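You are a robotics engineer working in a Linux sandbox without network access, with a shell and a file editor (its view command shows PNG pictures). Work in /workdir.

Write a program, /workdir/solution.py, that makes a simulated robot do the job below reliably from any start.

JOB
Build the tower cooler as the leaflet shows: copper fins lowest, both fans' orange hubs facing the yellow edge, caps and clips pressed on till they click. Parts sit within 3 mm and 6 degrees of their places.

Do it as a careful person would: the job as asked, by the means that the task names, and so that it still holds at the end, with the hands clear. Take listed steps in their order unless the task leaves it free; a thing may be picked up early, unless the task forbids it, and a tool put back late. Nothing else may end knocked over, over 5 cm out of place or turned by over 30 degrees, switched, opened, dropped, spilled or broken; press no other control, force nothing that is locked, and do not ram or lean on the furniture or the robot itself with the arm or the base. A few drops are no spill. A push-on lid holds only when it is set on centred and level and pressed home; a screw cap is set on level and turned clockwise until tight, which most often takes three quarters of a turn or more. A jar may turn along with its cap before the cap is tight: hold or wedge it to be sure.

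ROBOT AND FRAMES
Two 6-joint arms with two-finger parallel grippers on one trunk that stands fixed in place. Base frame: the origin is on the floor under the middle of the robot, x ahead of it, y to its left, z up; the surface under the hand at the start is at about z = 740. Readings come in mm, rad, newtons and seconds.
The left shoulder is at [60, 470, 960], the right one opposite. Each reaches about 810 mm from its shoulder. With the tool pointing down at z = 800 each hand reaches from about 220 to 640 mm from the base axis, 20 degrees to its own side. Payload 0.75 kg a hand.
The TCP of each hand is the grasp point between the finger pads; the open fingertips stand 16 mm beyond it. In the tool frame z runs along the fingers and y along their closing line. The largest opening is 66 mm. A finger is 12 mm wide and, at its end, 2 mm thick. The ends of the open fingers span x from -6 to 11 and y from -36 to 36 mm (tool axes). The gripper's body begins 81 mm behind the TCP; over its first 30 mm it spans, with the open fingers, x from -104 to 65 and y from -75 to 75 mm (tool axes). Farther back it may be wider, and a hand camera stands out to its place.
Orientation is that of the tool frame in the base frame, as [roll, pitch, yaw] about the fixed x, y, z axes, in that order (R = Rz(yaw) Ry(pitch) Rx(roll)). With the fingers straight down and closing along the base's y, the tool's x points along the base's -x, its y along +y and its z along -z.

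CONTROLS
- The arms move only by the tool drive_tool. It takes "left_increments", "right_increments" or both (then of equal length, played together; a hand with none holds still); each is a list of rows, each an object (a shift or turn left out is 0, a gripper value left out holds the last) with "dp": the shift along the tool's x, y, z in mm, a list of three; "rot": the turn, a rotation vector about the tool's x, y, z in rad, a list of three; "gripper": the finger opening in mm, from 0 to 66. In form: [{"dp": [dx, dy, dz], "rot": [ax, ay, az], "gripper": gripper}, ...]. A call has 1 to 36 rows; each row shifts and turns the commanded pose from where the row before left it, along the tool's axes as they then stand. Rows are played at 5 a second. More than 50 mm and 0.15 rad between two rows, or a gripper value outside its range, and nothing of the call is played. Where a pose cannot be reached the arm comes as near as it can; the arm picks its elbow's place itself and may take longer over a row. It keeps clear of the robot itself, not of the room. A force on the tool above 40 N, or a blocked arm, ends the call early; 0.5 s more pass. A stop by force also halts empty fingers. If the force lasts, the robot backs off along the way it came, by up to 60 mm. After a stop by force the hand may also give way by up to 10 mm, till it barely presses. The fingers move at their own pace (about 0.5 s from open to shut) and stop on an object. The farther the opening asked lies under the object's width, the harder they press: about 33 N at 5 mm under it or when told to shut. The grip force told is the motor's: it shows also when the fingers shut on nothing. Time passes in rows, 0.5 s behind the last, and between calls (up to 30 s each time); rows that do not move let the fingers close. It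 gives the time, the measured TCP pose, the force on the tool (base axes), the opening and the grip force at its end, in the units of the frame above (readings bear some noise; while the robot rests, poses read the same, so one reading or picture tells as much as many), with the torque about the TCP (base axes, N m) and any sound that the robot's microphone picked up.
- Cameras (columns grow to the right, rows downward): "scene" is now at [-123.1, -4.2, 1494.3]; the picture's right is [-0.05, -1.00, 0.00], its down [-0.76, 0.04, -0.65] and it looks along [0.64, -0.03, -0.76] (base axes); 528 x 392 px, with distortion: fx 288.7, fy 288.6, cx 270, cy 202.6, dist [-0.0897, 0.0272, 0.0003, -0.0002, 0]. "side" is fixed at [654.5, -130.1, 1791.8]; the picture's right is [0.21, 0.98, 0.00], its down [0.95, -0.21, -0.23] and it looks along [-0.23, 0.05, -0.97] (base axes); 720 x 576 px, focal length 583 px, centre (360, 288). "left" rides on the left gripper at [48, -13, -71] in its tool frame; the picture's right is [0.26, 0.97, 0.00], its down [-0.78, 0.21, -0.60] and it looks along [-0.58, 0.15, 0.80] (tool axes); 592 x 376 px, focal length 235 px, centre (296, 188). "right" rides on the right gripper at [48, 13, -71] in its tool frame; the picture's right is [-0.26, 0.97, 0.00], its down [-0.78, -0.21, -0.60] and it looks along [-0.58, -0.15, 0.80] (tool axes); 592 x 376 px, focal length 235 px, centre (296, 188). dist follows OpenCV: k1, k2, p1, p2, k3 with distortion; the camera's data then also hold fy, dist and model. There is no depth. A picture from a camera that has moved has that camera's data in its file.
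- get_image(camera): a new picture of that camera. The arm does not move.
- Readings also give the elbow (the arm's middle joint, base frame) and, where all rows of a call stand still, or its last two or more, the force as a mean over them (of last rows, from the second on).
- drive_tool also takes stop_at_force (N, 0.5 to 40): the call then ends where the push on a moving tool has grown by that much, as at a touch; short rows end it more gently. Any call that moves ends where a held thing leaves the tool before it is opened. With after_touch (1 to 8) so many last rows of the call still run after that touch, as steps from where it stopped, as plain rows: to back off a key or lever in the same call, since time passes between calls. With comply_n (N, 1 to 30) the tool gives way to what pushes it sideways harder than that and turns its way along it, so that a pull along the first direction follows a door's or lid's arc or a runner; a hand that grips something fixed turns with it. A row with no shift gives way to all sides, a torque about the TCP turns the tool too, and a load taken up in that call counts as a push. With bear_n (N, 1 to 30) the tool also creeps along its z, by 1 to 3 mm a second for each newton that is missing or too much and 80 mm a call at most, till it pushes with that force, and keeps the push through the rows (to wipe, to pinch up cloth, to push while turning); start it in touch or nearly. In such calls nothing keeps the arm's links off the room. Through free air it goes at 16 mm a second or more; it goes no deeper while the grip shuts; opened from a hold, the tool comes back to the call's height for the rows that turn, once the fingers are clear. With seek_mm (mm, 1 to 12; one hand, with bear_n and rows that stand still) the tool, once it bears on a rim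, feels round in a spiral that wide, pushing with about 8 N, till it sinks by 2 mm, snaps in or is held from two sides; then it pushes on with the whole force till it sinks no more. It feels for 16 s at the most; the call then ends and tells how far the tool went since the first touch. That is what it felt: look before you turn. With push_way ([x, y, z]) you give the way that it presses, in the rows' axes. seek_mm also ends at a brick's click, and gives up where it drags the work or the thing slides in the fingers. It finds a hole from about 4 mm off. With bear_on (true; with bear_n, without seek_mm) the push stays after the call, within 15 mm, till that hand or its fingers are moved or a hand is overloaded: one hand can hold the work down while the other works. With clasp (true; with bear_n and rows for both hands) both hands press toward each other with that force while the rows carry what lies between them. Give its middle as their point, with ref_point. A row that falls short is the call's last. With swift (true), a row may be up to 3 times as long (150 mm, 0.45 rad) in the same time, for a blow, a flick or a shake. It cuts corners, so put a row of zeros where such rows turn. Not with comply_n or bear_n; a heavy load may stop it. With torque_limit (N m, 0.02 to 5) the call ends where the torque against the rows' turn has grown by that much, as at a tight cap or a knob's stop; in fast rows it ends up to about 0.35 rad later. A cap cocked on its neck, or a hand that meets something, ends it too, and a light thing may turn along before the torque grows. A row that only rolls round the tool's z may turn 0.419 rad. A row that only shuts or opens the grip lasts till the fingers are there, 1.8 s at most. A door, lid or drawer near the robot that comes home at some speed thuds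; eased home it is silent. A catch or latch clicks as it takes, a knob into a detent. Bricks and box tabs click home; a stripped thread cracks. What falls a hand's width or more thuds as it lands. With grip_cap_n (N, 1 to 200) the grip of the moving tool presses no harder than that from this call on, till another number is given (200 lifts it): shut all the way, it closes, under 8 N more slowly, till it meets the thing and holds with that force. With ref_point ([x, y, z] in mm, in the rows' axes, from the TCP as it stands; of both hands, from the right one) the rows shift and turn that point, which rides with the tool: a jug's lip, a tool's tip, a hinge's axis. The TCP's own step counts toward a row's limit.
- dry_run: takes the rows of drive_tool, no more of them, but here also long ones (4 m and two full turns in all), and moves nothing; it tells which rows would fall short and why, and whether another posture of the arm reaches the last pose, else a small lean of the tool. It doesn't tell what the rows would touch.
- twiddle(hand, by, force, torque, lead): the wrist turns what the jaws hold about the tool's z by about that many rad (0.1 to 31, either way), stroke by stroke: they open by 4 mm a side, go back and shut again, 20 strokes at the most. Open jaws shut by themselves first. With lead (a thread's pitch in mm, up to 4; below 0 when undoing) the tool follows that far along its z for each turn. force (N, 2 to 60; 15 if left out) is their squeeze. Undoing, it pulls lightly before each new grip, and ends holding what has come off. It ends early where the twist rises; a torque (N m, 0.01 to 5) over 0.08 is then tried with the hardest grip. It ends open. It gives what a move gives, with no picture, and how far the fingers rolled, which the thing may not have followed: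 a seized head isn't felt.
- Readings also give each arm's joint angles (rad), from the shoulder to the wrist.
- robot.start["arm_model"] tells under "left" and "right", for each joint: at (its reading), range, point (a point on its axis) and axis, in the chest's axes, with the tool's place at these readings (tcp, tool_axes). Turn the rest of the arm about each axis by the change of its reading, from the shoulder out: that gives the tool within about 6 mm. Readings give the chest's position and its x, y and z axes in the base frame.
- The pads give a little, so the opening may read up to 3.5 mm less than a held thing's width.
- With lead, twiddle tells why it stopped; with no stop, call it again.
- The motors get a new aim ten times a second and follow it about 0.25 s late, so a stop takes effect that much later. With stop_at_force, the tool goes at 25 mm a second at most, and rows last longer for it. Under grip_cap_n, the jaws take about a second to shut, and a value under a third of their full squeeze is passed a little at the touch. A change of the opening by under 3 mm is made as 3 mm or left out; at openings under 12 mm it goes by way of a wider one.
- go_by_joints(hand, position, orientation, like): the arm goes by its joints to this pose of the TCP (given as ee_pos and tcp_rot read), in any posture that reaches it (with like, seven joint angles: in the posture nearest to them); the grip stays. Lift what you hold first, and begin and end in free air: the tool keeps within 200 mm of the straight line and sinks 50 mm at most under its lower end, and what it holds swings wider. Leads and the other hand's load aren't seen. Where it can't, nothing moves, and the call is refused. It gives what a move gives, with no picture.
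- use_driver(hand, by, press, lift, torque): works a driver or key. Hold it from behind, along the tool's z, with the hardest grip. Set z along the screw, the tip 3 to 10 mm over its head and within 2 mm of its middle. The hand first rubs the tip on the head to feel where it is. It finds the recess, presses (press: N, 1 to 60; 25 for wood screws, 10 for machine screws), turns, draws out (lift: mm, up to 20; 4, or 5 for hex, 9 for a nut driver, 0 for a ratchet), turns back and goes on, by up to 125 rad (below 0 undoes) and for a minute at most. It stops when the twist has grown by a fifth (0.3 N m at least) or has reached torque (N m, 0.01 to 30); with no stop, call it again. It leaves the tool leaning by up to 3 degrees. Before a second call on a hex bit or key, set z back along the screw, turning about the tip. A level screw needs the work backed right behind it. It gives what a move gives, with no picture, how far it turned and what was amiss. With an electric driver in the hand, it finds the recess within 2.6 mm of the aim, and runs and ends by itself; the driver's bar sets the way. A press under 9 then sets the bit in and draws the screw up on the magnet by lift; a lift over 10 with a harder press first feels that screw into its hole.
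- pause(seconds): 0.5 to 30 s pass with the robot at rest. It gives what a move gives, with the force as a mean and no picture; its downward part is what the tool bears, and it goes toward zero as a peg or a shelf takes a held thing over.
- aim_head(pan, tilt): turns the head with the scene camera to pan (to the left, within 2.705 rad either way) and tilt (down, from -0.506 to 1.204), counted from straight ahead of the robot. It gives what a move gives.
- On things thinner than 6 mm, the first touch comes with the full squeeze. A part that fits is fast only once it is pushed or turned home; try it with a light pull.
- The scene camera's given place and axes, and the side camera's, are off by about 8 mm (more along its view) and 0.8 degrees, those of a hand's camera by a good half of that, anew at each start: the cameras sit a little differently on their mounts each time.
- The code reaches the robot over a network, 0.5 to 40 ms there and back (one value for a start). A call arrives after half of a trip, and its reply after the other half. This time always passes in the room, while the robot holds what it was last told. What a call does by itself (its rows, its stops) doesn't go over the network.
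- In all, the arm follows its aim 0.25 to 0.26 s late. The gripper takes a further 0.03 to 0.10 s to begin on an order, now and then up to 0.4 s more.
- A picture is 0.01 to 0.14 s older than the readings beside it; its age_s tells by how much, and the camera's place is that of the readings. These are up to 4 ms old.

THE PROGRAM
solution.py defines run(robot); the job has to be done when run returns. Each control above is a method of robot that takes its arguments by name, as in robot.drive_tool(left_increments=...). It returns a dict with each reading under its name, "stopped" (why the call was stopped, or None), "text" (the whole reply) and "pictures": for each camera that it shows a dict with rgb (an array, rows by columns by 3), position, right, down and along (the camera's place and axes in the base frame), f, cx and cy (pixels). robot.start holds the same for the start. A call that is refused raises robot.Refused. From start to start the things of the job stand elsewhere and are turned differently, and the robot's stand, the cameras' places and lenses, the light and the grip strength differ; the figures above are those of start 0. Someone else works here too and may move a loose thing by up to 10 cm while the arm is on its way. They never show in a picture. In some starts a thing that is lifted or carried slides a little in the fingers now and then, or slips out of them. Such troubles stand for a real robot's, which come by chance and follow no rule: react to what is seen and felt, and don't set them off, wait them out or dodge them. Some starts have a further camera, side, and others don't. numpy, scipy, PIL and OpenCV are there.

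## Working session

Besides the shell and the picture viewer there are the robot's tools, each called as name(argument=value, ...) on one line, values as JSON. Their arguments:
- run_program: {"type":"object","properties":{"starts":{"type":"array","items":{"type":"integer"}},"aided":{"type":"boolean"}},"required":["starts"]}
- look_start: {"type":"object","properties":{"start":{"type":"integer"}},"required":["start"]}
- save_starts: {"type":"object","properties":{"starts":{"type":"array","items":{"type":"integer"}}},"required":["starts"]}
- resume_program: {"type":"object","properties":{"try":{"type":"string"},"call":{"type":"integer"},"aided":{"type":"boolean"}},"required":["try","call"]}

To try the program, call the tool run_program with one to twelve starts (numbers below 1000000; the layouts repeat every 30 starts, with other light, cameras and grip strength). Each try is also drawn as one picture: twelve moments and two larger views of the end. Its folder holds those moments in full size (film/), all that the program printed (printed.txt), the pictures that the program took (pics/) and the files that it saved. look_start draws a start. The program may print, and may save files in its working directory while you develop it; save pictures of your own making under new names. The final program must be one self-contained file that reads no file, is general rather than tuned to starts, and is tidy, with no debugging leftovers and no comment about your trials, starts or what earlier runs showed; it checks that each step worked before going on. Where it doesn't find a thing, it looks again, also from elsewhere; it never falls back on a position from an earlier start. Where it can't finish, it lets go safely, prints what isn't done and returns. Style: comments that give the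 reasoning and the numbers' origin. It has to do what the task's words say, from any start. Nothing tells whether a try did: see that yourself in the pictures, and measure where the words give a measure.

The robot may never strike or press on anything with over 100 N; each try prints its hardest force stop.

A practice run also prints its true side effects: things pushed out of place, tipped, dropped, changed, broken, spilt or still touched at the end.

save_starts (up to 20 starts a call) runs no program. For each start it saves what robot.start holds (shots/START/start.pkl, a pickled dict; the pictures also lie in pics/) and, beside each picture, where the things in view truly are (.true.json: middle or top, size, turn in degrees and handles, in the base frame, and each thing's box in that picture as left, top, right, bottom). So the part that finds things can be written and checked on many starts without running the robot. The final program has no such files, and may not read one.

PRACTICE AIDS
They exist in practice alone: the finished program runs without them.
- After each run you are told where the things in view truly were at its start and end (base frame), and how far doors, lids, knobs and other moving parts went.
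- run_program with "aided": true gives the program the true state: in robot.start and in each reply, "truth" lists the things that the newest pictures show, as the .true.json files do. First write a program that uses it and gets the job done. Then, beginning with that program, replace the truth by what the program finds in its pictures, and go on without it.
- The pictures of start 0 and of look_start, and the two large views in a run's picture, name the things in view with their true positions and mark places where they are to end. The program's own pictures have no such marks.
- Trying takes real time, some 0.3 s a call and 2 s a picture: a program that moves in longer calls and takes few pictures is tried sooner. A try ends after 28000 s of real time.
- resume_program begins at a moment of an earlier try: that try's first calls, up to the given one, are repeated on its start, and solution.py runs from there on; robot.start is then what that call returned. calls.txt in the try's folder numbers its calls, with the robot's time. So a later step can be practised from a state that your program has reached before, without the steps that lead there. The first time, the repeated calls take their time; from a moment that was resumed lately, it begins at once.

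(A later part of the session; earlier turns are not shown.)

run_program(starts=[50,51,52,53,54,55,56,57,58,59], aided=true)

```text
start 50: the program ran to its end; ended at 1017 s after 659 calls; force stops 0; side effects: none; picture: runs/053_start50/film.png
truly, at the start (base frame, mm): cooler core middle [518.0, -21.0, 796.0], turned 170.0 degrees; fan cradle middle [532.0, -192.0, 751.0], turned 93.0 degrees; copper fin pack middle [420.0, 160.0, 759.0], turned -111.0 degrees; copper fin pack middle [529.0, 234.0, 759.0], turned -111.0 degrees; aluminium fin pack middle [389.0, 288.0, 759.0], turned -111.0 degrees; aluminium fin pack middle [490.0, 133.0, 759.0], turned -111.0 degrees; aluminium fin pack middle [350.0, 187.0, 759.0], turned -111.0 degrees; aluminium fin pack middle [459.0, 261.0, 759.0], turned -111.0 degrees; top cover middle [361.0, -113.0, 744.0], turned 162.0 degrees; cooler fan middle [585.0, -313.0, 780.0], turned -18.0 degrees; cooler fan middle [581.0, -442.0, 780.0], turned -12.0 degrees; pipe cap middle [465.0, -111.0, 746.0], turned -8.0 degrees; pipe cap middle [676.0, -270.0, 746.0], turned -106.0 degrees; pipe cap middle [344.0, -404.0, 746.0], turned 33.0 degrees; pipe cap middle [464.0, -430.0, 746.0], turned -139.0 degrees; fan clip middle [309.0, -328.0, 746.0], turned -155.0 degrees
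truly, at the end (base frame, mm): cooler core middle [350.0, 0.0, 796.0], turned 163.0 degrees; fan cradle middle [349.0, 0.0, 779.0], turned -17.0 degrees; copper fin pack middle [349.0, 0.0, 788.0], turned -17.0 degrees; copper fin pack middle [350.0, 0.0, 797.0], turned -17.0 degrees; aluminium fin pack middle [350.0, 0.0, 822.0], turned -17.0 degrees; aluminium fin pack middle [350.0, 0.0, 814.0], turned -17.0 degrees; aluminium fin pack middle [350.0, 0.0, 805.0], turned -17.0 degrees; aluminium fin pack middle [350.0, 0.0, 830.0], turned -17.0 degrees; top cover middle [349.0, 0.0, 839.0], turned 163.0 degrees; cooler fan middle [360.0, 33.0, 817.0], turned 163.0 degrees; cooler fan middle [340.0, -34.0, 817.0], turned 163.0 degrees; pipe cap middle [337.0, 17.0, 850.0], turned 0.0 degrees; pipe cap middle [330.0, -6.0, 850.0], turned -38.0 degrees; pipe cap middle [369.0, 7.0, 850.0], turned 72.0 degrees; pipe cap middle [362.0, -16.0, 850.0], turned -94.0 degrees; fan clip middle [317.0, 10.0, 856.0], turned -17.0 degrees
659 built 16 cpu 90

start 51: the program ran to its end; ended at 1036 s after 695 calls; force stops 0; side effects: none; picture: runs/053_start51/film.png
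truly, at the start (base frame, mm): cooler core middle [512.0, 26.0, 796.0], turned -74.0 degrees; fan cradle middle [462.0, -129.0, 751.0], turned 4.0 degrees; copper fin pack middle [508.0, 200.0, 759.0], turned -103.0 degrees; copper fin pack middle [605.0, 289.0, 759.0], turned -103.0 degrees; aluminium fin pack middle [459.0, 322.0, 759.0], turned -103.0 degrees; aluminium fin pack middle [582.0, 184.0, 759.0], turned -103.0 degrees; aluminium fin pack middle [435.0, 217.0, 759.0], turned -103.0 degrees; aluminium fin pack middle [532.0, 306.0, 759.0], turned -103.0 degrees; top cover middle [595.0, -173.0, 744.0], turned -8.0 degrees; cooler fan middle [603.0, -257.0, 780.0], turned 41.0 degrees; cooler fan middle [701.0, -301.0, 780.0], turned -156.0 degrees; pipe cap middle [409.0, -49.0, 746.0], turned -126.0 degrees; pipe cap middle [313.0, -107.0, 746.0], turned -12.0 degrees; pipe cap middle [631.0, -120.0, 746.0], turned 91.0 degrees; pipe cap middle [533.0, -276.0, 746.0], turned -143.0 degrees; fan clip middle [597.0, -387.0, 746.0], turned -165.0 degrees
truly, at the end (base frame, mm): cooler core middle [354.0, -22.0, 796.0], turned -27.0 degrees; fan cradle middle [354.0, -22.0, 779.0], turned -28.0 degrees; copper fin pack middle [354.0, -22.0, 788.0], turned -27.0 degrees; copper fin pack middle [354.0, -22.0, 797.0], turned -28.0 degrees; aluminium fin pack middle [354.0, -22.0, 814.0], turned -28.0 degrees; aluminium fin pack middle [354.0, -22.0, 830.0], turned -28.0 degrees; aluminium fin pack middle [354.0, -22.0, 805.0], turned -28.0 degrees; aluminium fin pack middle [354.0, -22.0, 822.0], turned -28.0 degrees; top cover middle [354.0, -23.0, 839.0], turned -28.0 degrees; cooler fan middle [337.0, -54.0, 817.0], turned -28.0 degrees; cooler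 fan middle [370.0, 9.0, 817.0], turned -28.0 degrees; pipe cap middle [344.0, -4.0, 850.0], turned 153.0 degrees; pipe cap middle [363.0, -41.0, 850.0], turned 115.0 degrees; pipe cap middle [374.0, -19.0, 850.0], turned 112.0 degrees; pipe cap middle [333.0, -25.0, 850.0], turned -108.0 degrees; fan clip middle [384.0, -38.0, 856.0], turned -27.0 degrees
62 Once more, as the right arm stopped in row 20 (right hand): the held thing left the tool.
337 Once more, as the left arm stopped in row 10 (left hand): the held thing left the tool.
695 built 16 cpu 96

start 52: the program ran to its end; ended at 1326 s after 921 calls; force stops 0; side effects: none; picture: runs/053_start52/film.png
truly, at the start (base frame, mm): cooler core middle [537.0, 32.0, 796.0], turned -90.0 degrees; fan cradle middle [476.0, -117.0, 751.0], turned 151.0 degrees; copper fin pack middle [523.0, 202.0, 759.0], turned -95.0 degrees; copper fin pack middle [608.0, 302.0, 759.0], turned -95.0 degrees; aluminium fin pack middle [458.0, 316.0, 759.0], turned -95.0 degrees; aluminium fin pack middle [597.0, 195.0, 759.0], turned -95.0 degrees; aluminium fin pack middle [448.0, 209.0, 759.0], turned -95.0 degrees; aluminium fin pack middle [533.0, 309.0, 759.0], turned -95.0 degrees; top cover middle [602.0, -87.0, 744.0], turned -178.0 degrees; cooler fan middle [430.0, 82.0, 780.0], turned -63.0 degrees; cooler fan middle [634.0, -198.0, 780.0], turned 123.0 degrees; pipe cap middle [462.0, -252.0, 754.0], turned -61.0 degrees; pipe cap middle [446.0, -16.0, 746.0], turned -176.0 degrees; pipe cap middle [370.0, -110.0, 746.0], turned -36.0 degrees; pipe cap middle [593.0, -83.0, 754.0], turned -153.0 degrees; fan clip middle [687.0, -340.0, 746.0], turned -39.0 degrees
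truly, at the end (base frame, mm): cooler core middle [354.0, -4.0, 796.0], turned -69.0 degrees; fan cradle middle [354.0, -5.0, 779.0], turned -69.0 degrees; copper fin pack middle [354.0, -4.0, 788.0], turned -69.0 degrees; copper fin pack middle [354.0, -5.0, 797.0], turned -69.0 degrees; aluminium fin pack middle [354.0, -4.0, 814.0], turned -69.0 degrees; aluminium fin pack middle [354.0, -4.0, 830.0], turned -69.0 degrees; aluminium fin pack middle [354.0, -4.0, 805.0], turned -69.0 degrees; aluminium fin pack middle [354.0, -4.0, 822.0], turned -69.0 degrees; top cover middle [354.0, -4.0, 839.0], turned -69.0 degrees; cooler fan middle [321.0, -17.0, 817.0], turned -69.0 degrees; cooler fan middle [387.0, 8.0, 817.0], turned -69.0 degrees; pipe cap middle [371.0, -16.0, 850.0], turned -43.0 degrees; pipe cap middle [337.0, 8.0, 850.0], turned -180.0 degrees; pipe cap middle [360.0, 16.0, 850.0], turned -78.0 degrees; pipe cap middle [349.0, -24.0, 850.0], turned -171.0 degrees; fan clip middle [366.0, -36.0, 856.0], turned -70.0 degrees
147 Once more, as the cap is not where it was.
700 Once more, as the fan does not go into its pocket.
921 built 16 cpu 125

start 53: the program ran to its end; ended at 1339 s after 872 calls; force stops 0; side effects: none; picture: runs/053_start53/film.png
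truly, at the start (base frame, mm): cooler core middle [560.0, -25.0, 796.0], turned -1.0 degrees; fan cradle middle [481.0, -173.0, 751.0], turned -17.0 degrees; copper fin pack middle [428.0, 157.0, 759.0], turned -91.0 degrees; copper fin pack middle [504.0, 264.0, 759.0], turned -91.0 degrees; aluminium fin pack middle [354.0, 266.0, 759.0], turned -91.0 degrees; aluminium fin pack middle [503.0, 156.0, 759.0], turned -91.0 degrees; aluminium fin pack middle [353.0, 158.0, 759.0], turned -91.0 degrees; aluminium fin pack middle [429.0, 265.0, 759.0], turned -91.0 degrees; top cover middle [274.0, -138.0, 744.0], turned 54.0 degrees; cooler fan middle [275.0, -287.0, 780.0], turned -116.0 degrees; cooler fan middle [638.0, -430.0, 780.0], turned 133.0 degrees; pipe cap middle [286.0, -421.0, 746.0], turned 154.0 degrees; pipe cap middle [561.0, -271.0, 746.0], turned -43.0 degrees; pipe cap middle [684.0, -337.0, 746.0], turned 0.0 degrees; pipe cap middle [517.0, -404.0, 746.0], turned 32.0 degrees; fan clip middle [393.0, -24.0, 746.0], turned 80.0 degrees
truly, at the end (base frame, mm): cooler core middle [340.0, -7.0, 796.0], turned -10.0 degrees; fan cradle middle [340.0, -7.0, 779.0], turned -10.0 degrees; copper fin pack middle [340.0, -7.0, 788.0], turned -10.0 degrees; copper fin pack middle [340.0, -7.0, 797.0], turned -10.0 degrees; aluminium fin pack middle [340.0, -7.0, 822.0], turned -10.0 degrees; aluminium fin pack middle [340.0, -7.0, 814.0], turned -10.0 degrees; aluminium fin pack middle [340.0, -7.0, 805.0], turned -10.0 degrees; aluminium fin pack middle [341.0, -7.0, 830.0], turned -10.0 degrees; top cover middle [340.0, -7.0, 839.0], turned -10.0 degrees; cooler fan middle [334.0, -41.0, 817.0], turned -10.0 degrees; cooler fan middle [346.0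, 27.0, 817.0], turned -10.0 degrees; pipe cap middle [321.0, -15.0, 850.0], turned -160.0 degrees; pipe cap middle [355.0, -21.0, 850.0], turned 2.0 degrees; pipe cap middle [359.0, 2.0, 850.0], turned 33.0 degrees; pipe cap middle [326.0, 8.0, 850.0], turned 93.0 degrees; fan clip middle [307.0, -1.0, 856.0], turned 170.0 degrees
171 Once more, as the left arm cannot reach a pose.
174 Once more, as the core is not where it was.
872 built 16 cpu 129

start 54: the program ran to its end; ended at 1066 s after 729 calls; force stops 0; side effects: none; picture: runs/053_start54/film.png
truly, at the start (base frame, mm): cooler core middle [452.0, 4.0, 796.0], turned -93.0 degrees; fan cradle middle [412.0, -133.0, 751.0], turned -87.0 degrees; copper fin pack middle [388.0, 203.0, 759.0], turned -76.0 degrees; copper fin pack middle [434.0, 326.0, 759.0], turned -76.0 degrees; aluminium fin pack middle [289.0, 290.0, 759.0], turned -76.0 degrees; aluminium fin pack middle [460.0, 221.0, 759.0], turned -76.0 degrees; aluminium fin pack middle [315.0, 185.0, 759.0], turned -76.0 degrees; aluminium fin pack middle [361.0, 308.0, 759.0], turned -76.0 degrees; top cover middle [557.0, -33.0, 744.0], turned -93.0 degrees; cooler fan middle [305.0, 17.0, 780.0], turned -139.0 degrees; cooler fan middle [531.0, -146.0, 780.0], turned -23.0 degrees; pipe cap middle [368.0, -224.0, 754.0], turned -165.0 degrees; pipe cap middle [332.0, -58.0, 746.0], turned -164.0 degrees; pipe cap middle [602.0, -310.0, 746.0], turned -112.0 degrees; pipe cap middle [604.0, -95.0, 746.0], turned 13.0 degrees; fan clip middle [536.0, -254.0, 746.0], turned -159.0 degrees
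truly, at the end (base frame, mm): cooler core middle [345.0, 2.0, 796.0], turned -107.0 degrees; fan cradle middle [345.0, 2.0, 779.0], turned -107.0 degrees; copper fin pack middle [345.0, 2.0, 788.0], turned -107.0 degrees; copper fin pack middle [345.0, 2.0, 797.0], turned -107.0 degrees; aluminium fin pack middle [345.0, 2.0, 814.0], turned -107.0 degrees; aluminium fin pack middle [345.0, 2.0, 822.0], turned -108.0 degrees; aluminium fin pack middle [345.0, 2.0, 805.0], turned -107.0 degrees; aluminium fin pack middle [345.0, 2.0, 830.0], turned -108.0 degrees; top cover middle [345.0, 2.0, 839.0], turned -108.0 degrees; cooler fan middle [311.0, 12.0, 817.0], turned -108.0 degrees; cooler fan middle [378.0, -8.0, 817.0], turned -107.0 degrees; pipe cap middle [361.0, 15.0, 850.0], turned -154.0 degrees; pipe cap middle [328.0, -10.0, 850.0], turned -168.0 degrees; pipe cap middle [338.0, 22.0, 850.0], turned -70.0 degrees; pipe cap middle [351.0, -17.0, 850.0], turned 40.0 degrees; fan clip middle [355.0, 35.0, 856.0], turned 73.0 degrees
124 Once more, as the core is not where it was.
216 Once more, as the left arm stopped in row 12 (left hand): the held thing left the tool.
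729 built 16 cpu 94

start 55: the program ran to its end; ended at 1699 s after 1099 calls; force stops 0; side effects: none; picture: runs/053_start55/film.png
truly, at the start (base frame, mm): cooler core middle [572.0, 127.0, 796.0], turned -36.0 degrees; fan cradle middle [356.0, -35.0, 751.0], turned 173.0 degrees; copper fin pack middle [451.0, 306.0, 759.0], turned -107.0 degrees; copper fin pack middle [554.0, 388.0, 759.0], turned -107.0 degrees; aluminium fin pack middle [410.0, 431.0, 759.0], turned -107.0 degrees; aluminium fin pack middle [523.0, 285.0, 759.0], turned -107.0 degrees; aluminium fin pack middle [380.0, 328.0, 759.0], turned -107.0 degrees; aluminium fin pack middle [482.0, 410.0, 759.0], turned -107.0 degrees; top cover middle [492.0, -39.0, 744.0], turned -121.0 degrees; cooler fan middle [450.0, 74.0, 780.0], turned -76.0 degrees; cooler fan middle [713.0, -169.0, 780.0], turned 16.0 degrees; pipe cap middle [409.0, -167.0, 754.0], turned 73.0 degrees; pipe cap middle [324.0, 171.0, 746.0], turned -95.0 degrees; pipe cap middle [276.0, -164.0, 746.0], turned 133.0 degrees; pipe cap middle [348.0, 72.0, 746.0], turned -177.0 degrees; fan clip middle [425.0, -288.0, 746.0], turned 83.0 degrees
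truly, at the end (base frame, mm): cooler core middle [517.0, 145.0, 796.0], turned -42.0 degrees; fan cradle middle [517.0, 145.0, 779.0], turned 138.0 degrees; copper fin pack middle [517.0, 144.0, 797.0], turned -42.0 degrees; copper fin pack middle [518.0, 145.0, 788.0], turned 138.0 degrees; aluminium fin pack middle [517.0, 144.0, 805.0], turned 138.0 degrees; aluminium fin pack middle [518.0, 145.0, 830.0], turned -42.0 degrees; aluminium fin pack middle [518.0, 145.0, 822.0], turned -42.0 degrees; aluminium fin pack middle [518.0, 145.0, 814.0], turned 138.0 degrees; top cover middle [518.0, 145.0, 839.0], turned -42.0 degrees; cooler fan middle [493.0, 119.0, 817.0], turned -42.0 degrees; cooler fan middle [541.0, 171.0, 817.0], turned -42.0 degrees; pipe cap middle [538.0, 142.0, 850.0], turned -178.0 degrees; pipe cap middle [497.0, 147.0, 850.0], turned -91.0 degrees; pipe cap middle [513.0, 165.0, 850.0], turned -177.0 degrees; pipe cap middle [522.0, 124.0, 850.0], turned 128.0 degrees; fan clip middle [353.0, -269.0, 746.0], turned -139.0 degrees
60 Once more, as the core is not where it was.
594 Once more, as the clip is not where it was.
608 Once more, as the clip is not where it was.
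622 Once more, as the clip is not where it was.
644 Once more, as the clip is not where it was.
696 Once more, as the clip had to be pushed free.
709 Once more, as the clip had to be pushed free.
722 Once more, as the clip had to be pushed free.
759 Once more, as the clip had to be pushed free.
812 Once more, as the clip had to be pushed free.
841 Once more, as the clip had to be pushed free.
870 Once more, as the clip had to be pushed free.
899 Once more, as the clip had to be pushed free.
928 Once more, as the clip had to be pushed free.
941 Once more, as the clip had to be pushed free.
978 Once more, as the clip had to be pushed free.
999 Once more, as the clip had to be pushed free.
1028 Once more, as the clip had to be pushed free.
1041 Once more, as the clip had to be pushed free.
1054 Once more, as the clip had to be pushed free.
1091 Once more, as the clip had to be pushed free.
1091 FAIL the clip could not be put on
1099 built 15 cpu 135

start 56: the program ran to its end; ended at 1105 s after 735 calls; force stops 0; side effects: none; picture: runs/053_start56/film.png
truly, at the start (base frame, mm): cooler core middle [462.0, -34.0, 796.0], turned -93.0 degrees; fan cradle middle [610.0, -23.0, 751.0], turned -3.0 degrees; copper fin pack middle [445.0, 144.0, 759.0], turned -80.0 degrees; copper fin pack middle [500.0, 263.0, 759.0], turned -80.0 degrees; aluminium fin pack middle [352.0, 237.0, 759.0], turned -80.0 degrees; aluminium fin pack middle [519.0, 157.0, 759.0], turned -80.0 degrees; aluminium fin pack middle [371.0, 131.0, 759.0], turned -80.0 degrees; aluminium fin pack middle [426.0, 250.0, 759.0], turned -80.0 degrees; top cover middle [568.0, -398.0, 744.0], turned 132.0 degrees; cooler fan middle [370.0, -172.0, 780.0], turned -12.0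 degrees; cooler fan middle [692.0, -295.0, 780.0], turned -123.0 degrees; pipe cap middle [582.0, -180.0, 746.0], turned 66.0 degrees; pipe cap middle [488.0, -190.0, 746.0], turned 174.0 degrees; pipe cap middle [346.0, -426.0, 746.0], turned -6.0 degrees; pipe cap middle [620.0, -178.0, 746.0], turned -5.0 degrees; fan clip middle [288.0, -5.0, 746.0], turned 178.0 degrees
truly, at the end (base frame, mm): cooler core middle [329.0, -29.0, 796.0], turned -71.0 degrees; fan cradle middle [329.0, -29.0, 779.0], turned 109.0 degrees; copper fin pack middle [329.0, -29.0, 788.0], turned -71.0 degrees; copper fin pack middle [329.0, -29.0, 797.0], turned -71.0 degrees; aluminium fin pack middle [329.0, -29.0, 814.0], turned -71.0 degrees; aluminium fin pack middle [329.0, -29.0, 822.0], turned -71.0 degrees; aluminium fin pack middle [329.0, -29.0, 805.0], turned -71.0 degrees; aluminium fin pack middle [329.0, -29.0, 830.0], turned -71.0 degrees; top cover middle [329.0, -29.0, 839.0], turned -71.0 degrees; cooler fan middle [295.0, -40.0, 817.0], turned -71.0 degrees; cooler fan middle [362.0, -19.0, 817.0], turned -71.0 degrees; pipe cap middle [335.0, -9.0, 850.0], turned 85.0 degrees; pipe cap middle [312.0, -16.0, 850.0], turned -153.0 degrees; pipe cap middle [323.0, -49.0, 850.0], turned 54.0 degrees; pipe cap middle [346.0, -41.0, 850.0], turned 13.0 degrees; fan clip middle [318.0, 3.0, 856.0], turned 108.0 degrees
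735 built 16 cpu 101

start 57: the program ran to its end; ended at 1527 s after 1051 calls; force stops 0; side effects: none; picture: runs/053_start57/film.png
truly, at the start (base frame, mm): cooler core middle [546.0, 22.0, 796.0], turned -179.0 degrees; fan cradle middle [453.0, -144.0, 751.0], turned -92.0 degrees; copper fin pack middle [393.0, 164.0, 759.0], turned -97.0 degrees; copper fin pack middle [481.0, 261.0, 759.0], turned -97.0 degrees; aluminium fin pack middle [332.0, 281.0, 759.0], turned -97.0 degrees; aluminium fin pack middle [467.0, 154.0, 759.0], turned -97.0 degrees; aluminium fin pack middle [318.0, 174.0, 759.0], turned -97.0 degrees; aluminium fin pack middle [407.0, 271.0, 759.0], turned -97.0 degrees; top cover middle [389.0, -5.0, 744.0], turned -129.0 degrees; cooler fan middle [578.0, -168.0, 780.0], turned -45.0 degrees; cooler fan middle [587.0, -362.0, 780.0], turned -31.0 degrees; pipe cap middle [290.0, -203.0, 746.0], turned -142.0 degrees; pipe cap middle [375.0, -332.0, 746.0], turned -95.0 degrees; pipe cap middle [651.0, -217.0, 746.0], turned 131.0 degrees; pipe cap middle [598.0, -280.0, 746.0], turned -111.0 degrees; fan clip middle [429.0, -278.0, 754.0], turned 87.0 degrees
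truly, at the end (base frame, mm): cooler core middle [354.0, -4.0, 796.0], turned -172.0 degrees; fan cradle middle [353.0, -4.0, 779.0], turned -171.0 degrees; copper fin pack middle [354.0, -4.0, 788.0], turned 9.0 degrees; copper fin pack middle [353.0, -4.0, 797.0], turned 9.0 degrees; aluminium fin pack middle [353.0, -4.0, 822.0], turned 9.0 degrees; aluminium fin pack middle [354.0, -4.0, 814.0], turned 9.0 degrees; aluminium fin pack middle [354.0, -4.0, 805.0], turned 9.0 degrees; aluminium fin pack middle [354.0, -4.0, 830.0], turned 9.0 degrees; top cover middle [354.0, -4.0, 839.0], turned -171.0 degrees; cooler fan middle [358.0, -39.0, 817.0], turned -171.0 degrees; cooler fan middle [348.0, 31.0, 817.0], turned -171.0 degrees; pipe cap middle [369.0, 10.0, 850.0], turned -134.0 degrees; pipe cap middle [339.0, -18.0, 850.0], turned -104.0 degrees; pipe cap middle [372.0, -13.0, 850.0], turned 132.0 degrees; pipe cap middle [335.0, 5.0, 850.0], turned -74.0 degrees; fan clip middle [320.0, -9.0, 856.0], turned -172.0 degrees
539 Once more, as the cap lies otherwise than it seemed.
622 Once more, as the cap is not where it was.
637 Once more, as the fingers met something beside the cap.
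783 Once more, as the fan does not go into its pocket.
850 Once more, as the fingers missed the fan.
902 Once more, as the fingers met something beside the clip.
993 Once more, as the fingers met something beside the clip.
1051 built 16 cpu 126

start 58: the program ran to its end; ended at 1089 s after 737 calls; force stops 0; side effects: none; picture: runs/053_start58/film.png
truly, at the start (base frame, mm): cooler core middle [504.0, 59.0, 796.0], turned 71.0 degrees; fan cradle middle [324.0, -60.0, 751.0], turned 131.0 degrees; copper fin pack middle [428.0, 259.0, 759.0], turned -112.0 degrees; copper fin pack middle [537.0, 332.0, 759.0], turned -112.0 degrees; aluminium fin pack middle [398.0, 388.0, 759.0], turned -112.0 degrees; aluminium fin pack middle [497.0, 232.0, 759.0], turned -112.0 degrees; aluminium fin pack middle [358.0, 287.0, 759.0], turned -112.0 degrees; aluminium fin pack middle [468.0, 360.0, 759.0], turned -112.0 degrees; top cover middle [539.0, -97.0, 744.0], turned -104.0 degrees; cooler fan middle [531.0, -236.0, 780.0], turned 44.0 degrees; cooler fan middle [439.0, -99.0, 780.0], turned 114.0 degrees; pipe cap middle [392.0, -330.0, 746.0], turned -159.0 degrees; pipe cap middle [378.0, -264.0, 754.0], turned 44.0 degrees; pipe cap middle [546.0, -97.0, 754.0], turned 17.0 degrees; pipe cap middle [275.0, -170.0, 746.0], turned -145.0 degrees; fan clip middle [679.0, -201.0, 746.0], turned 128.0 degrees
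truly, at the end (base frame, mm): cooler core middle [341.0, 4.0, 796.0], turned 69.0 degrees; fan cradle middle [342.0, 4.0, 779.0], turned 69.0 degrees; copper fin pack middle [341.0, 3.0, 788.0], turned -111.0 degrees; copper fin pack middle [341.0, 4.0, 797.0], turned 69.0 degrees; aluminium fin pack middle [341.0, 4.0, 822.0], turned 69.0 degrees; aluminium fin pack middle [341.0, 4.0, 814.0], turned -111.0 degrees; aluminium fin pack middle [341.0, 4.0, 805.0], turned -111.0 degrees; aluminium fin pack middle [341.0, 4.0, 830.0], turned 69.0 degrees; top cover middle [341.0, 4.0, 839.0], turned -111.0 degrees; cooler fan middle [375.0, -9.0, 817.0], turned 69.0 degrees; cooler fan middle [308.0, 17.0, 817.0], turned 69.0 degrees; pipe cap middle [336.0, 24.0, 850.0], turned -81.0 degrees; pipe cap middle [347.0, -17.0, 850.0], turned 67.0 degrees; pipe cap middle [359.0, 15.0, 850.0], turned 39.0 degrees; pipe cap middle [324.0, -8.0, 850.0], turned -137.0 degrees; fan clip middle [354.0, 35.0, 856.0], turned 69.0 degrees
514 Once more, as the cap lies otherwise than it seemed.
737 built 16 cpu 95

start 59: the program ran to its end; ended at 1141 s after 783 calls; force stops 0; side effects: none; picture: runs/053_start59/film.png
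truly, at the start (base frame, mm): cooler core middle [416.0, -22.0, 796.0], turned -104.0 degrees; fan cradle middle [428.0, -186.0, 751.0], turned -180.0 degrees; copper fin pack middle [410.0, 150.0, 759.0], turned -83.0 degrees; copper fin pack middle [472.0, 266.0, 759.0], turned -83.0 degrees; aluminium fin pack middle [323.0, 248.0, 759.0], turned -83.0 degrees; aluminium fin pack middle [485.0, 159.0, 759.0], turned -83.0 degrees; aluminium fin pack middle [336.0, 141.0, 759.0], turned -83.0 degrees; aluminium fin pack middle [397.0, 257.0, 759.0], turned -83.0 degrees; top cover middle [560.0, -26.0, 744.0], turned 7.0 degrees; cooler fan middle [523.0, -271.0, 780.0], turned 73.0 degrees; cooler fan middle [527.0, -378.0, 780.0], turned 75.0 degrees; pipe cap middle [444.0, -435.0, 746.0], turned 101.0 degrees; pipe cap middle [535.0, -9.0, 754.0], turned 178.0 degrees; pipe cap middle [533.0, -171.0, 746.0], turned 172.0 degrees; pipe cap middle [545.0, -36.0, 754.0], turned -113.0 degrees; fan clip middle [281.0, -353.0, 746.0], turned -28.0 degrees
truly, at the end (base frame, mm): cooler core middle [344.0, -2.0, 796.0], turned -98.0 degrees; fan cradle middle [343.0, -2.0, 779.0], turned -98.0 degrees; copper fin pack middle [343.0, -2.0, 788.0], turned -98.0 degrees; copper fin pack middle [343.0, -2.0, 797.0], turned -98.0 degrees; aluminium fin pack middle [344.0, -2.0, 814.0], turned -98.0 degrees; aluminium fin pack middle [344.0, -2.0, 822.0], turned -98.0 degrees; aluminium fin pack middle [344.0, -2.0, 805.0], turned -98.0 degrees; aluminium fin pack middle [344.0, -2.0, 830.0], turned -98.0 degrees; top cover middle [344.0, -2.0, 839.0], turned 82.0 degrees; cooler fan middle [378.0, -7.0, 817.0], turned -98.0 degrees; cooler fan middle [309.0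, 3.0, 817.0], turned -81.0 degrees; pipe cap middle [358.0, 13.0, 850.0], turned 158.0 degrees; pipe cap middle [334.0, 17.0, 850.0], turned -145.0 degrees; pipe cap middle [329.0, -17.0, 850.0], turned -162.0 degrees; pipe cap middle [353.0, -20.0, 850.0], turned -107.0 degrees; fan clip middle [348.0, 32.0, 856.0], turned -98.0 degrees
783 built 16 cpu 103
```

View /workdir/runs/053_start55/film.png

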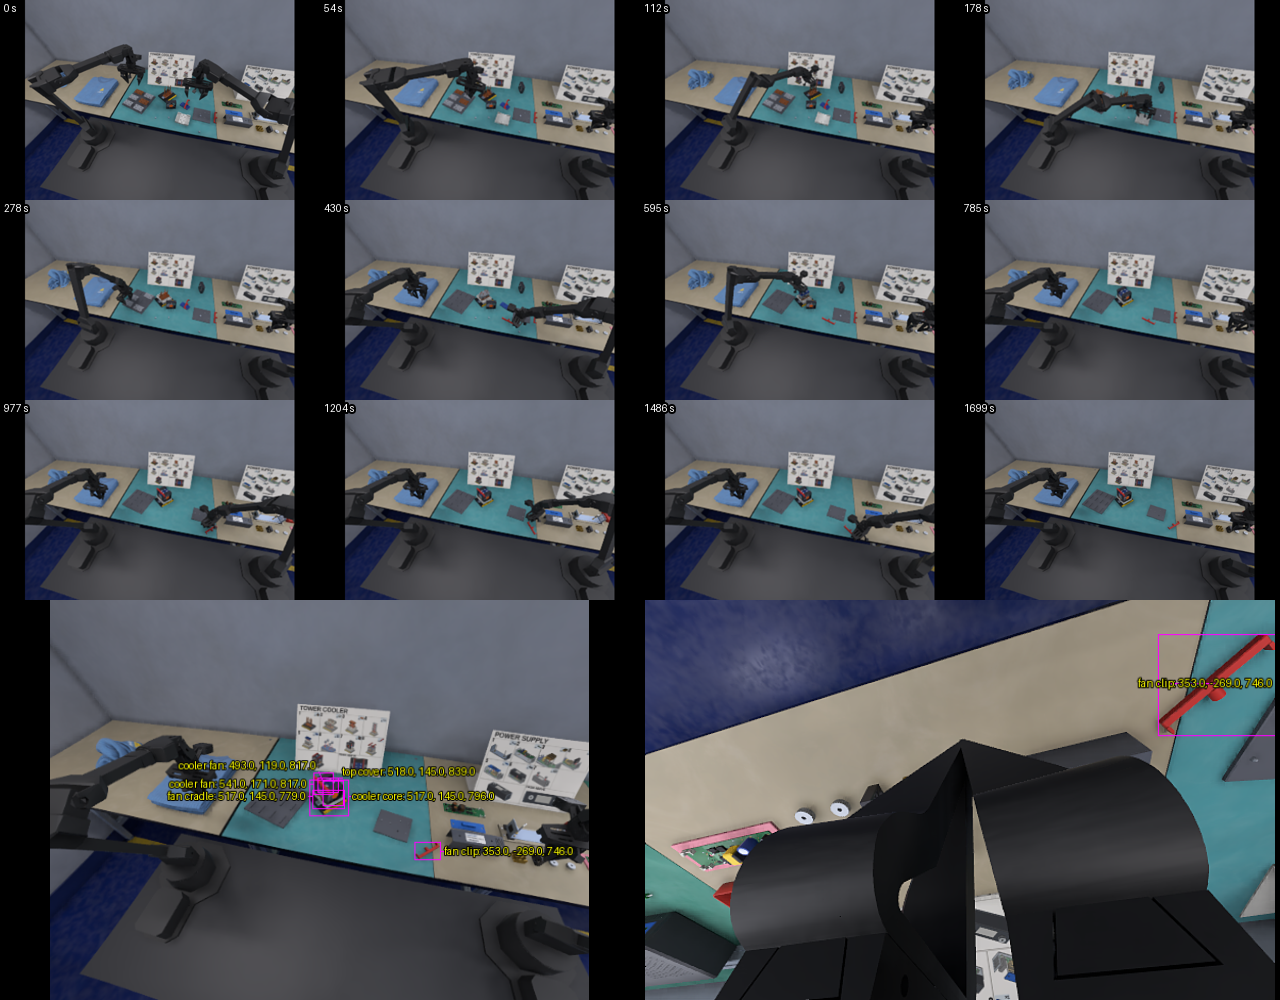

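```bash
cd /workdir && grep -n "route\|hauled\|Once\|no grip\|push along\|meeting\|survey" runs/053_start55/debug.txt | cut -c1-170 | head -70
```

```text
7:  58    survey core [575.45 132.96 739.94] 0 0.83 0.0
8:  58    survey cradle [359.55 -30.15 739.77] 0 2.18 0.0
9:  58    survey cover [495.85 -34.18 739.41] 0 1.75 0.0
10:  58    survey copper [452.65 310.97 755.43] 0 1.31 0.0
11:  58    survey copper [555.55 393.88 755.15] 0 0.98 0.0
12:  58    survey aluminium [524.92 289.92 755.32] 0 1.61 0.0
13:  58    survey aluminium [483.4  414.66 755.41] 0 1.36 0.0
14:  58    survey aluminium [381.11 332.05 755.5 ] 0 1.26 0.0
15:  58    survey aluminium [411.46 435.61 755.17] 0 0.71 0.0
16:  58    survey fan [ 717.34 -162.04  739.33] 0 1.74 1.41
17:  58    survey fan [453.11  78.76 739.84] 0 1.37 -1.43
18:  58    survey clip [507.91 -61.73 753.47] 96 3.31 0.0
19:  58    survey clip [ 428.21 -295.49  746.14] 94 1.31 0.0
20:  58    survey cap [ 413.79 -162.07  748.06] 0 1.25 0.0
21:  58    survey cap [ 279.7  -159.26  739.9 ] 0 1.0 0.0
22:  58    survey cap [326.3  175.48 741.17] 0 1.0 0.0
23:  58    survey cap [351.05  77.31 739.94] 0 1.0 0.0
24:  58   survey 16 []
26:  58 route 1139 -> 767 [('l', array([567., 138.]))]
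28:  60 Once more, as the core is not where it was.
31:  70 route 2400 -> 622 [('l', array([536., 142.]))]
35:  82    hauled -50 [-41.  29.   0.] lift 12 width 39.7
37:  85 route 1385 -> 620 [('l', array([536., 142.]))]
41:  97    hauled -50 [-41.  28.   0.] lift 12 width 39.7
43: 100 route 669 -> 558 [('l', array([519., 152.]))]
47: 112    hauled -30 [-24.  17.   0.] lift 12 width 39.7
49: 115 route 531 -> 521 []
326: 551    meeting right [330. -80. 950.] 119.99999999999999 45.0
346: 585    push along clip [-1.73 68.32 16.5  18.32  0.    1.92]
348: 594 Once more, as the clip is not where it was.
350: 600    push along clip [-2.99 68.52 16.09 17.7   0.83 -0.25]
352: 608 Once more, as the clip is not where it was.
354: 614    push along clip [  1.59  60.3  -15.2  -18.32  -0.    -1.92]
356: 622 Once more, as the clip is not where it was.
358: 628    push along clip [-1.74 68.32 16.5  18.32  0.    1.92]
360: 636    push along clip [  1.25  24.33 -12.29  21.39   0.01   2.2 ]
362: 644 Once more, as the clip is not where it was.
364: 650    push along clip [  0.86  -7.89  -8.19 -27.05   0.    -2.84]
366: 658    push along clip [  1.12  -3.6  -10.9  -12.79   0.    -1.31]
368: 666    push along clip [ -2.11 -10.04  20.44 -44.59  -0.02  -4.62]
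370: 674    push along clip [-0.27 15.05  2.51  2.77  0.    0.29]
372: 682    push along clip [ -0.55  -0.86   5.34 -13.4   -0.01  -1.38]
374: 690    push along clip [  3.26 -24.97 -31.08   0.     0.     0.  ]
375: 696 Once more, as the clip had to be pushed free.
377: 703    push along clip [  2.91 -28.75 -27.66  -0.     0.    -0.  ]
378: 709 Once more, as the clip had to be pushed free.
380: 716    push along clip [  0.48 -39.73  -4.58   0.    -0.     0.  ]
381: 722 Once more, as the clip had to be pushed free.
383: 729    push along clip [-0. 50. -0.  0. -0.  0.]
385: 737    push along clip [  1.54  60.69 -14.96 -17.96  -0.    -1.85]
387: 745    push along clip [ -0.56  -0.85   5.34 -13.4   -0.    -1.4 ]
389: 753    push along clip [  0.86 -39.13  -8.24  -0.    -0.    -0.  ]
390: 759 Once more, as the clip had to be pushed free.
392: 766    push along clip [  1.04  44.37  -9.92 -11.54  -0.    -1.21]
394: 774    push along clip [ 0. 30.  0. -0.  0.  0.]
396: 782    push along clip [ 0.55 27.25 -5.38 -6.1  -0.   -0.63]
398: 790    push along clip [ -0.55  -0.86   5.34 -13.4   -0.    -1.38]
400: 798    push along clip [ -0.55  -0.86   5.34 -13.4   -0.    -1.39]
402: 806    push along clip [  1.22 -38.26 -11.61   0.     0.     0.  ]
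403: 812 Once more, as the clip had to be pushed free.
405: 819    push along clip [-7.32  0.   69.62 -0.   -0.   -0.  ]
407: 827    push along clip [ 0.26 13.81 -2.48 -2.77  0.   -0.29]
409: 835    push along clip [  4.    -9.58 -38.63  -0.    -0.     0.  ]
410: 841 Once more, as the clip had to be pushed free.
412: 848    push along clip [-5.23  0.   49.73 -0.    0.    0.  ]
414: 856    push along clip [-0.26 15.05  2.51  2.77  0.    0.29]
416: 864    push along clip [  3.54 -20.97 -33.88  -0.    -0.    -0.  ]
417: 870 Once more, as the clip had to be pushed free.
419: 877    push along clip [-3.14 -0.   29.84 -0.   -0.    0.  ]
421: 885    push along clip [-0.26 15.05  2.51  2.77 -0.    0.29]
```

```bash
cd /workdir && cat src/k_site.py | cut -c1-220
```

```text
# ======================================================================================
# The building site.  The core weighs more than a hand can lift and often stands beyond an
# upright hand's reach, so it is slid.  That takes about 22 N, which these soft arms can give
# only straight toward or away from their shoulders: the way is a zigzag of such legs.
# ======================================================================================
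CORE_WEIGHT, FRICTION = 30.0, 0.85      # N, and on the mat; both from pulls with and without a lift
RELAY = 25          # the cost of setting a part down on the way, in degrees of pitch
LEG = 12            # and that of one leg of sliding
PULL = 50.0         # the core creeps through the pads, so it is gripped afresh after this far


def site_cost(arms, place, yaw):
    """What building at this place costs in pitched grips and in passing parts between the hands."""
    def pitches(arm):
        way = place[:2] - arm.shoulder[:2]
        along, across = np.abs(turn(z=-yaw)[:2, :2] @ unit(way)) + 1e-3
        excess = norm(way) - (REACH - 28)
        needed = np.maximum([excess / along, (excess + 35 * across) / along, excess + 21, (excess + 34 * along) / across], 0) / 3.4
        return np.where(needed > max(GENTLE) - 4, 150, needed * (1, 1, 2, 2))      # plates, fans, caps, clips

    left, right = map(pitches, arms)
    # The packs lie on the left and the rest on the right, but a clip changes hands to be turned upright.
    return (6 * min(left[0], right[0] + RELAY) + np.minimum(right, left + RELAY)[:3] @ (2, 2, 4)
            + 2 * min(left[3], right[3] + RELAY))


def easiest_lift(way, T):
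    """Whatever part of a pull runs along the pads hangs on their friction, and so does a lift; but
    a lift lessens the pull.  Returns the best lift and the friction that is needed then."""
    drag = FRICTION ** 2 * (1 - (way @ T[:3, 1]) ** 2)
    return max(8.0, CORE_WEIGHT * drag / (1 + drag)), CORE_WEIGHT * np.sqrt(drag / (1 + drag))


class Hauler(Handler):
    def route(self):
        """The best legs (arm, place) for the core."""
        core, movable = self.core, [p for p in self.loose if p.kind not in PACKS]
        outline = carry(turn(z=heading(core.pose)), ground_points("core", np.eye(4)))
        room = self.room(but=movable + [core])
        marks = sum(footprint(p.kind, p.pose, 24 if p.kind == "fan" else 16) * (1 << k) for k, p in enumerate(movable)) + np.zeros(GRID, int)
        least, brink = min(9, room[cells(core.pose[:3, 3] + outline)].min()), self.brink

        @functools.lru_cache(None)
        def node(x, y):
            under = cells(np.array([x, y, 0]) + outline)
            cost = site_cost(self.arms, np.array([x, y]), heading(core.pose)) + max(brink - x, 0)
            return room[under].min() >= least, np.bitwise_or.reduce(marks[under]), cost

        def key(place):
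            return tuple((np.rint(place[:2] / 6) * 6).tolist())

        start = core.pose[:3, 3]
        front, cheapest, best = [(0, start, 0, [])], {}, (node(*key(start))[2] - 10, [])
        for _ in range(7):
            following = []
            for spent, place, touched, legs in front:
                for arm in self.arms:
                    way = (place - arm.shoulder) * (1, 1, 0)
                    if norm(way) > 725 or (legs and legs[-1][0] is arm):
                        continue
                    for distances in (np.arange(-10, -260, -10), np.arange(10, min(90, 690 - norm(way)), 10)):
                        swept = touched
                        for distance in distances:
                            there = place + unit(way) * distance
                            free, mark, cost = node(*key(there))
                            swept |= int(mark)
                            if not free:
                                break
                            total = spent + LEG + abs(distance) / 20 + RELAY * (swept.bit_count() - touched.bit_count())
                            if total < cheapest.get((key(there), arm), np.inf) and total < best[0]:
                                cheapest[key(there), arm] = total
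                                following.append((total, there, swept, legs + [(arm, there)]))
                                best = min(best, (total + cost, legs + [(arm, there)]), key=lambda item: item[0])
            front = [item for item in following if item[0] == cheapest[key(item[1]), item[3][-1][0]]]
        print("route %.0f -> %.0f" % (node(*key(start))[2], best[0]), [(a.side[0], p[:2].round()) for a, p in best[1]])
        return best[1]

    def swept(self, legs):
        """The grid cells that the core passes on these legs."""
        swept, places = NOWHERE, [self.core.pose[:3, 3]] + [place for _, place in legs]
        for a, b in zip(places, places[1:]):
            for place in np.linspace(a, b, int(norm(b - a) / 10) + 2):
                swept = swept | footprint("core", shift(*place - places[0]) @ self.core.pose, 12)
        return swept

    def haul(self, arm, grip, place):
        """Slide the core toward a place on the line through the arm's shoulder."""
        core = self.core
        self.reach_for(arm, core, grip, above=ROD_TOP - 15)
        self.mat |= footprint("core", core.pose, 12)
        T, lead = arm.pose, arm.aim - arm.q
        way = unit((core.pose[:3, 3] - arm.shoulder) * (1, 1, 0))
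        distance = np.clip((place - core.pose[:3, 3]) @ way, -PULL, PULL)
        lift = easiest_lift(way, T)[0]
        force = 0.85 * FRICTION * (CORE_WEIGHT - lift) * np.sign(distance) * way + lift * UP
        with contextlib.suppress(Trouble):      # if it slips, it has got some of the way, and the next look tells how far
            arm.drive([arm.q + lead + arm.strain(arm.q, lift * UP)] * 2)
            asked = 0.0
            for _ in range(3):
                gone = (arm.pose - T)[:3, 3] @ way
                if abs(distance - gone) < 3 or abs(asked - gone) > 35 or abs(arm.opening - grip.hold.width) > 4:
                    break
                marks = np.linspace(asked, asked + distance - gone, 9)[1:]
                arm.drive([q + lead + arm.strain(q, force) for q in (arm.joints_for(shift(*way * mark) @ T) for mark in marks)])
                asked = marks[-1]
        with contextlib.suppress(Trouble):
            arm.drive([arm.q + lead] * 2)       # slacken first, or the hand would spring off
        slid = (arm.pose - T)[:3, 3] * (1, 1, 0)
        print("   hauled", round(distance), slid.round(), "lift %.0f" % lift, "width", arm.opening)
        arm.set_grip(min(grip.opening, arm.opening + grip.hold.spare))
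        arm.move(arm.drawn_in(shift(z=ROD_TOP) @ arm.pose), pace=15)
        # If it slipped in the fingers, it has come only part of the way.
        core.pose, picture = shift(*slid) @ core.pose, self.look(arm)
        if not self.measure(picture, core, 15, (-12, -6, 0, 6, 12), least=0.65):
            core.pose = shift(*-slid / 2) @ core.pose
            if not self.measure(picture, core, 15 + norm(slid) / 2, range(-30, 31, 6), least=0.6):
                raise self.lose(core)

    def site_core(self):
        """Clear the way and slide the core, leg by leg, until no further leg would pay."""
        legs = []
        for _ in range(50):
            legs = legs or self.route()
            if not legs:
                break
            (arm, place), swept = legs[0], self.swept(legs)
            blockers = [p for p in self.loose if p.kind not in PACKS and (footprint(p.kind, p.pose) & swept).any()]
            slide = place - self.core.pose[:3, 3]
            slide, room, options = slide * min(1, PULL / norm(slide)), self.room([self.core]), []
            for cost, grip, near in self.picks(arm, self.core, limit=40):
                T, point = self.core.pose @ grip.tool, carry(self.core.pose, grip.hold.frame[:3, 3])
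                passed = [self.in_the_way(shift(*slide * share) @ T, grip.opening, self.core, 6) for share in (0.5, 1)]
                # A pull that misses the middle of the core turns it, and a corner may swing into something.
                after = pushed("core", self.core.pose, point, slide)
                cost += 150 * abs(offset(self.core.pose, after)[5]) + 50 * (room[cells(corners_of("core", after))].min() < 2)
                if can_work(arm, shift(*slide) @ T, 25) and None not in passed:
                    near = set(near).union(*passed) - set(blockers)
                    options.append((cost + 0.06 * easiest_lift(unit(slide), T)[1] ** 2 + 80 * len(near), grip, list(near)))
            if not options:
                print("no grip on the core")
                break
            _, grip, near = min(options, key=lambda option: option[0])
            if blockers + near:
                self.set_aside((blockers + near)[0], swept)
            else:
                self.haul(arm, grip, place)
                legs = legs[1:] if norm((self.core.pose[:3, 3] - place)[:2]) < 12 else []
        self.sited = True
```

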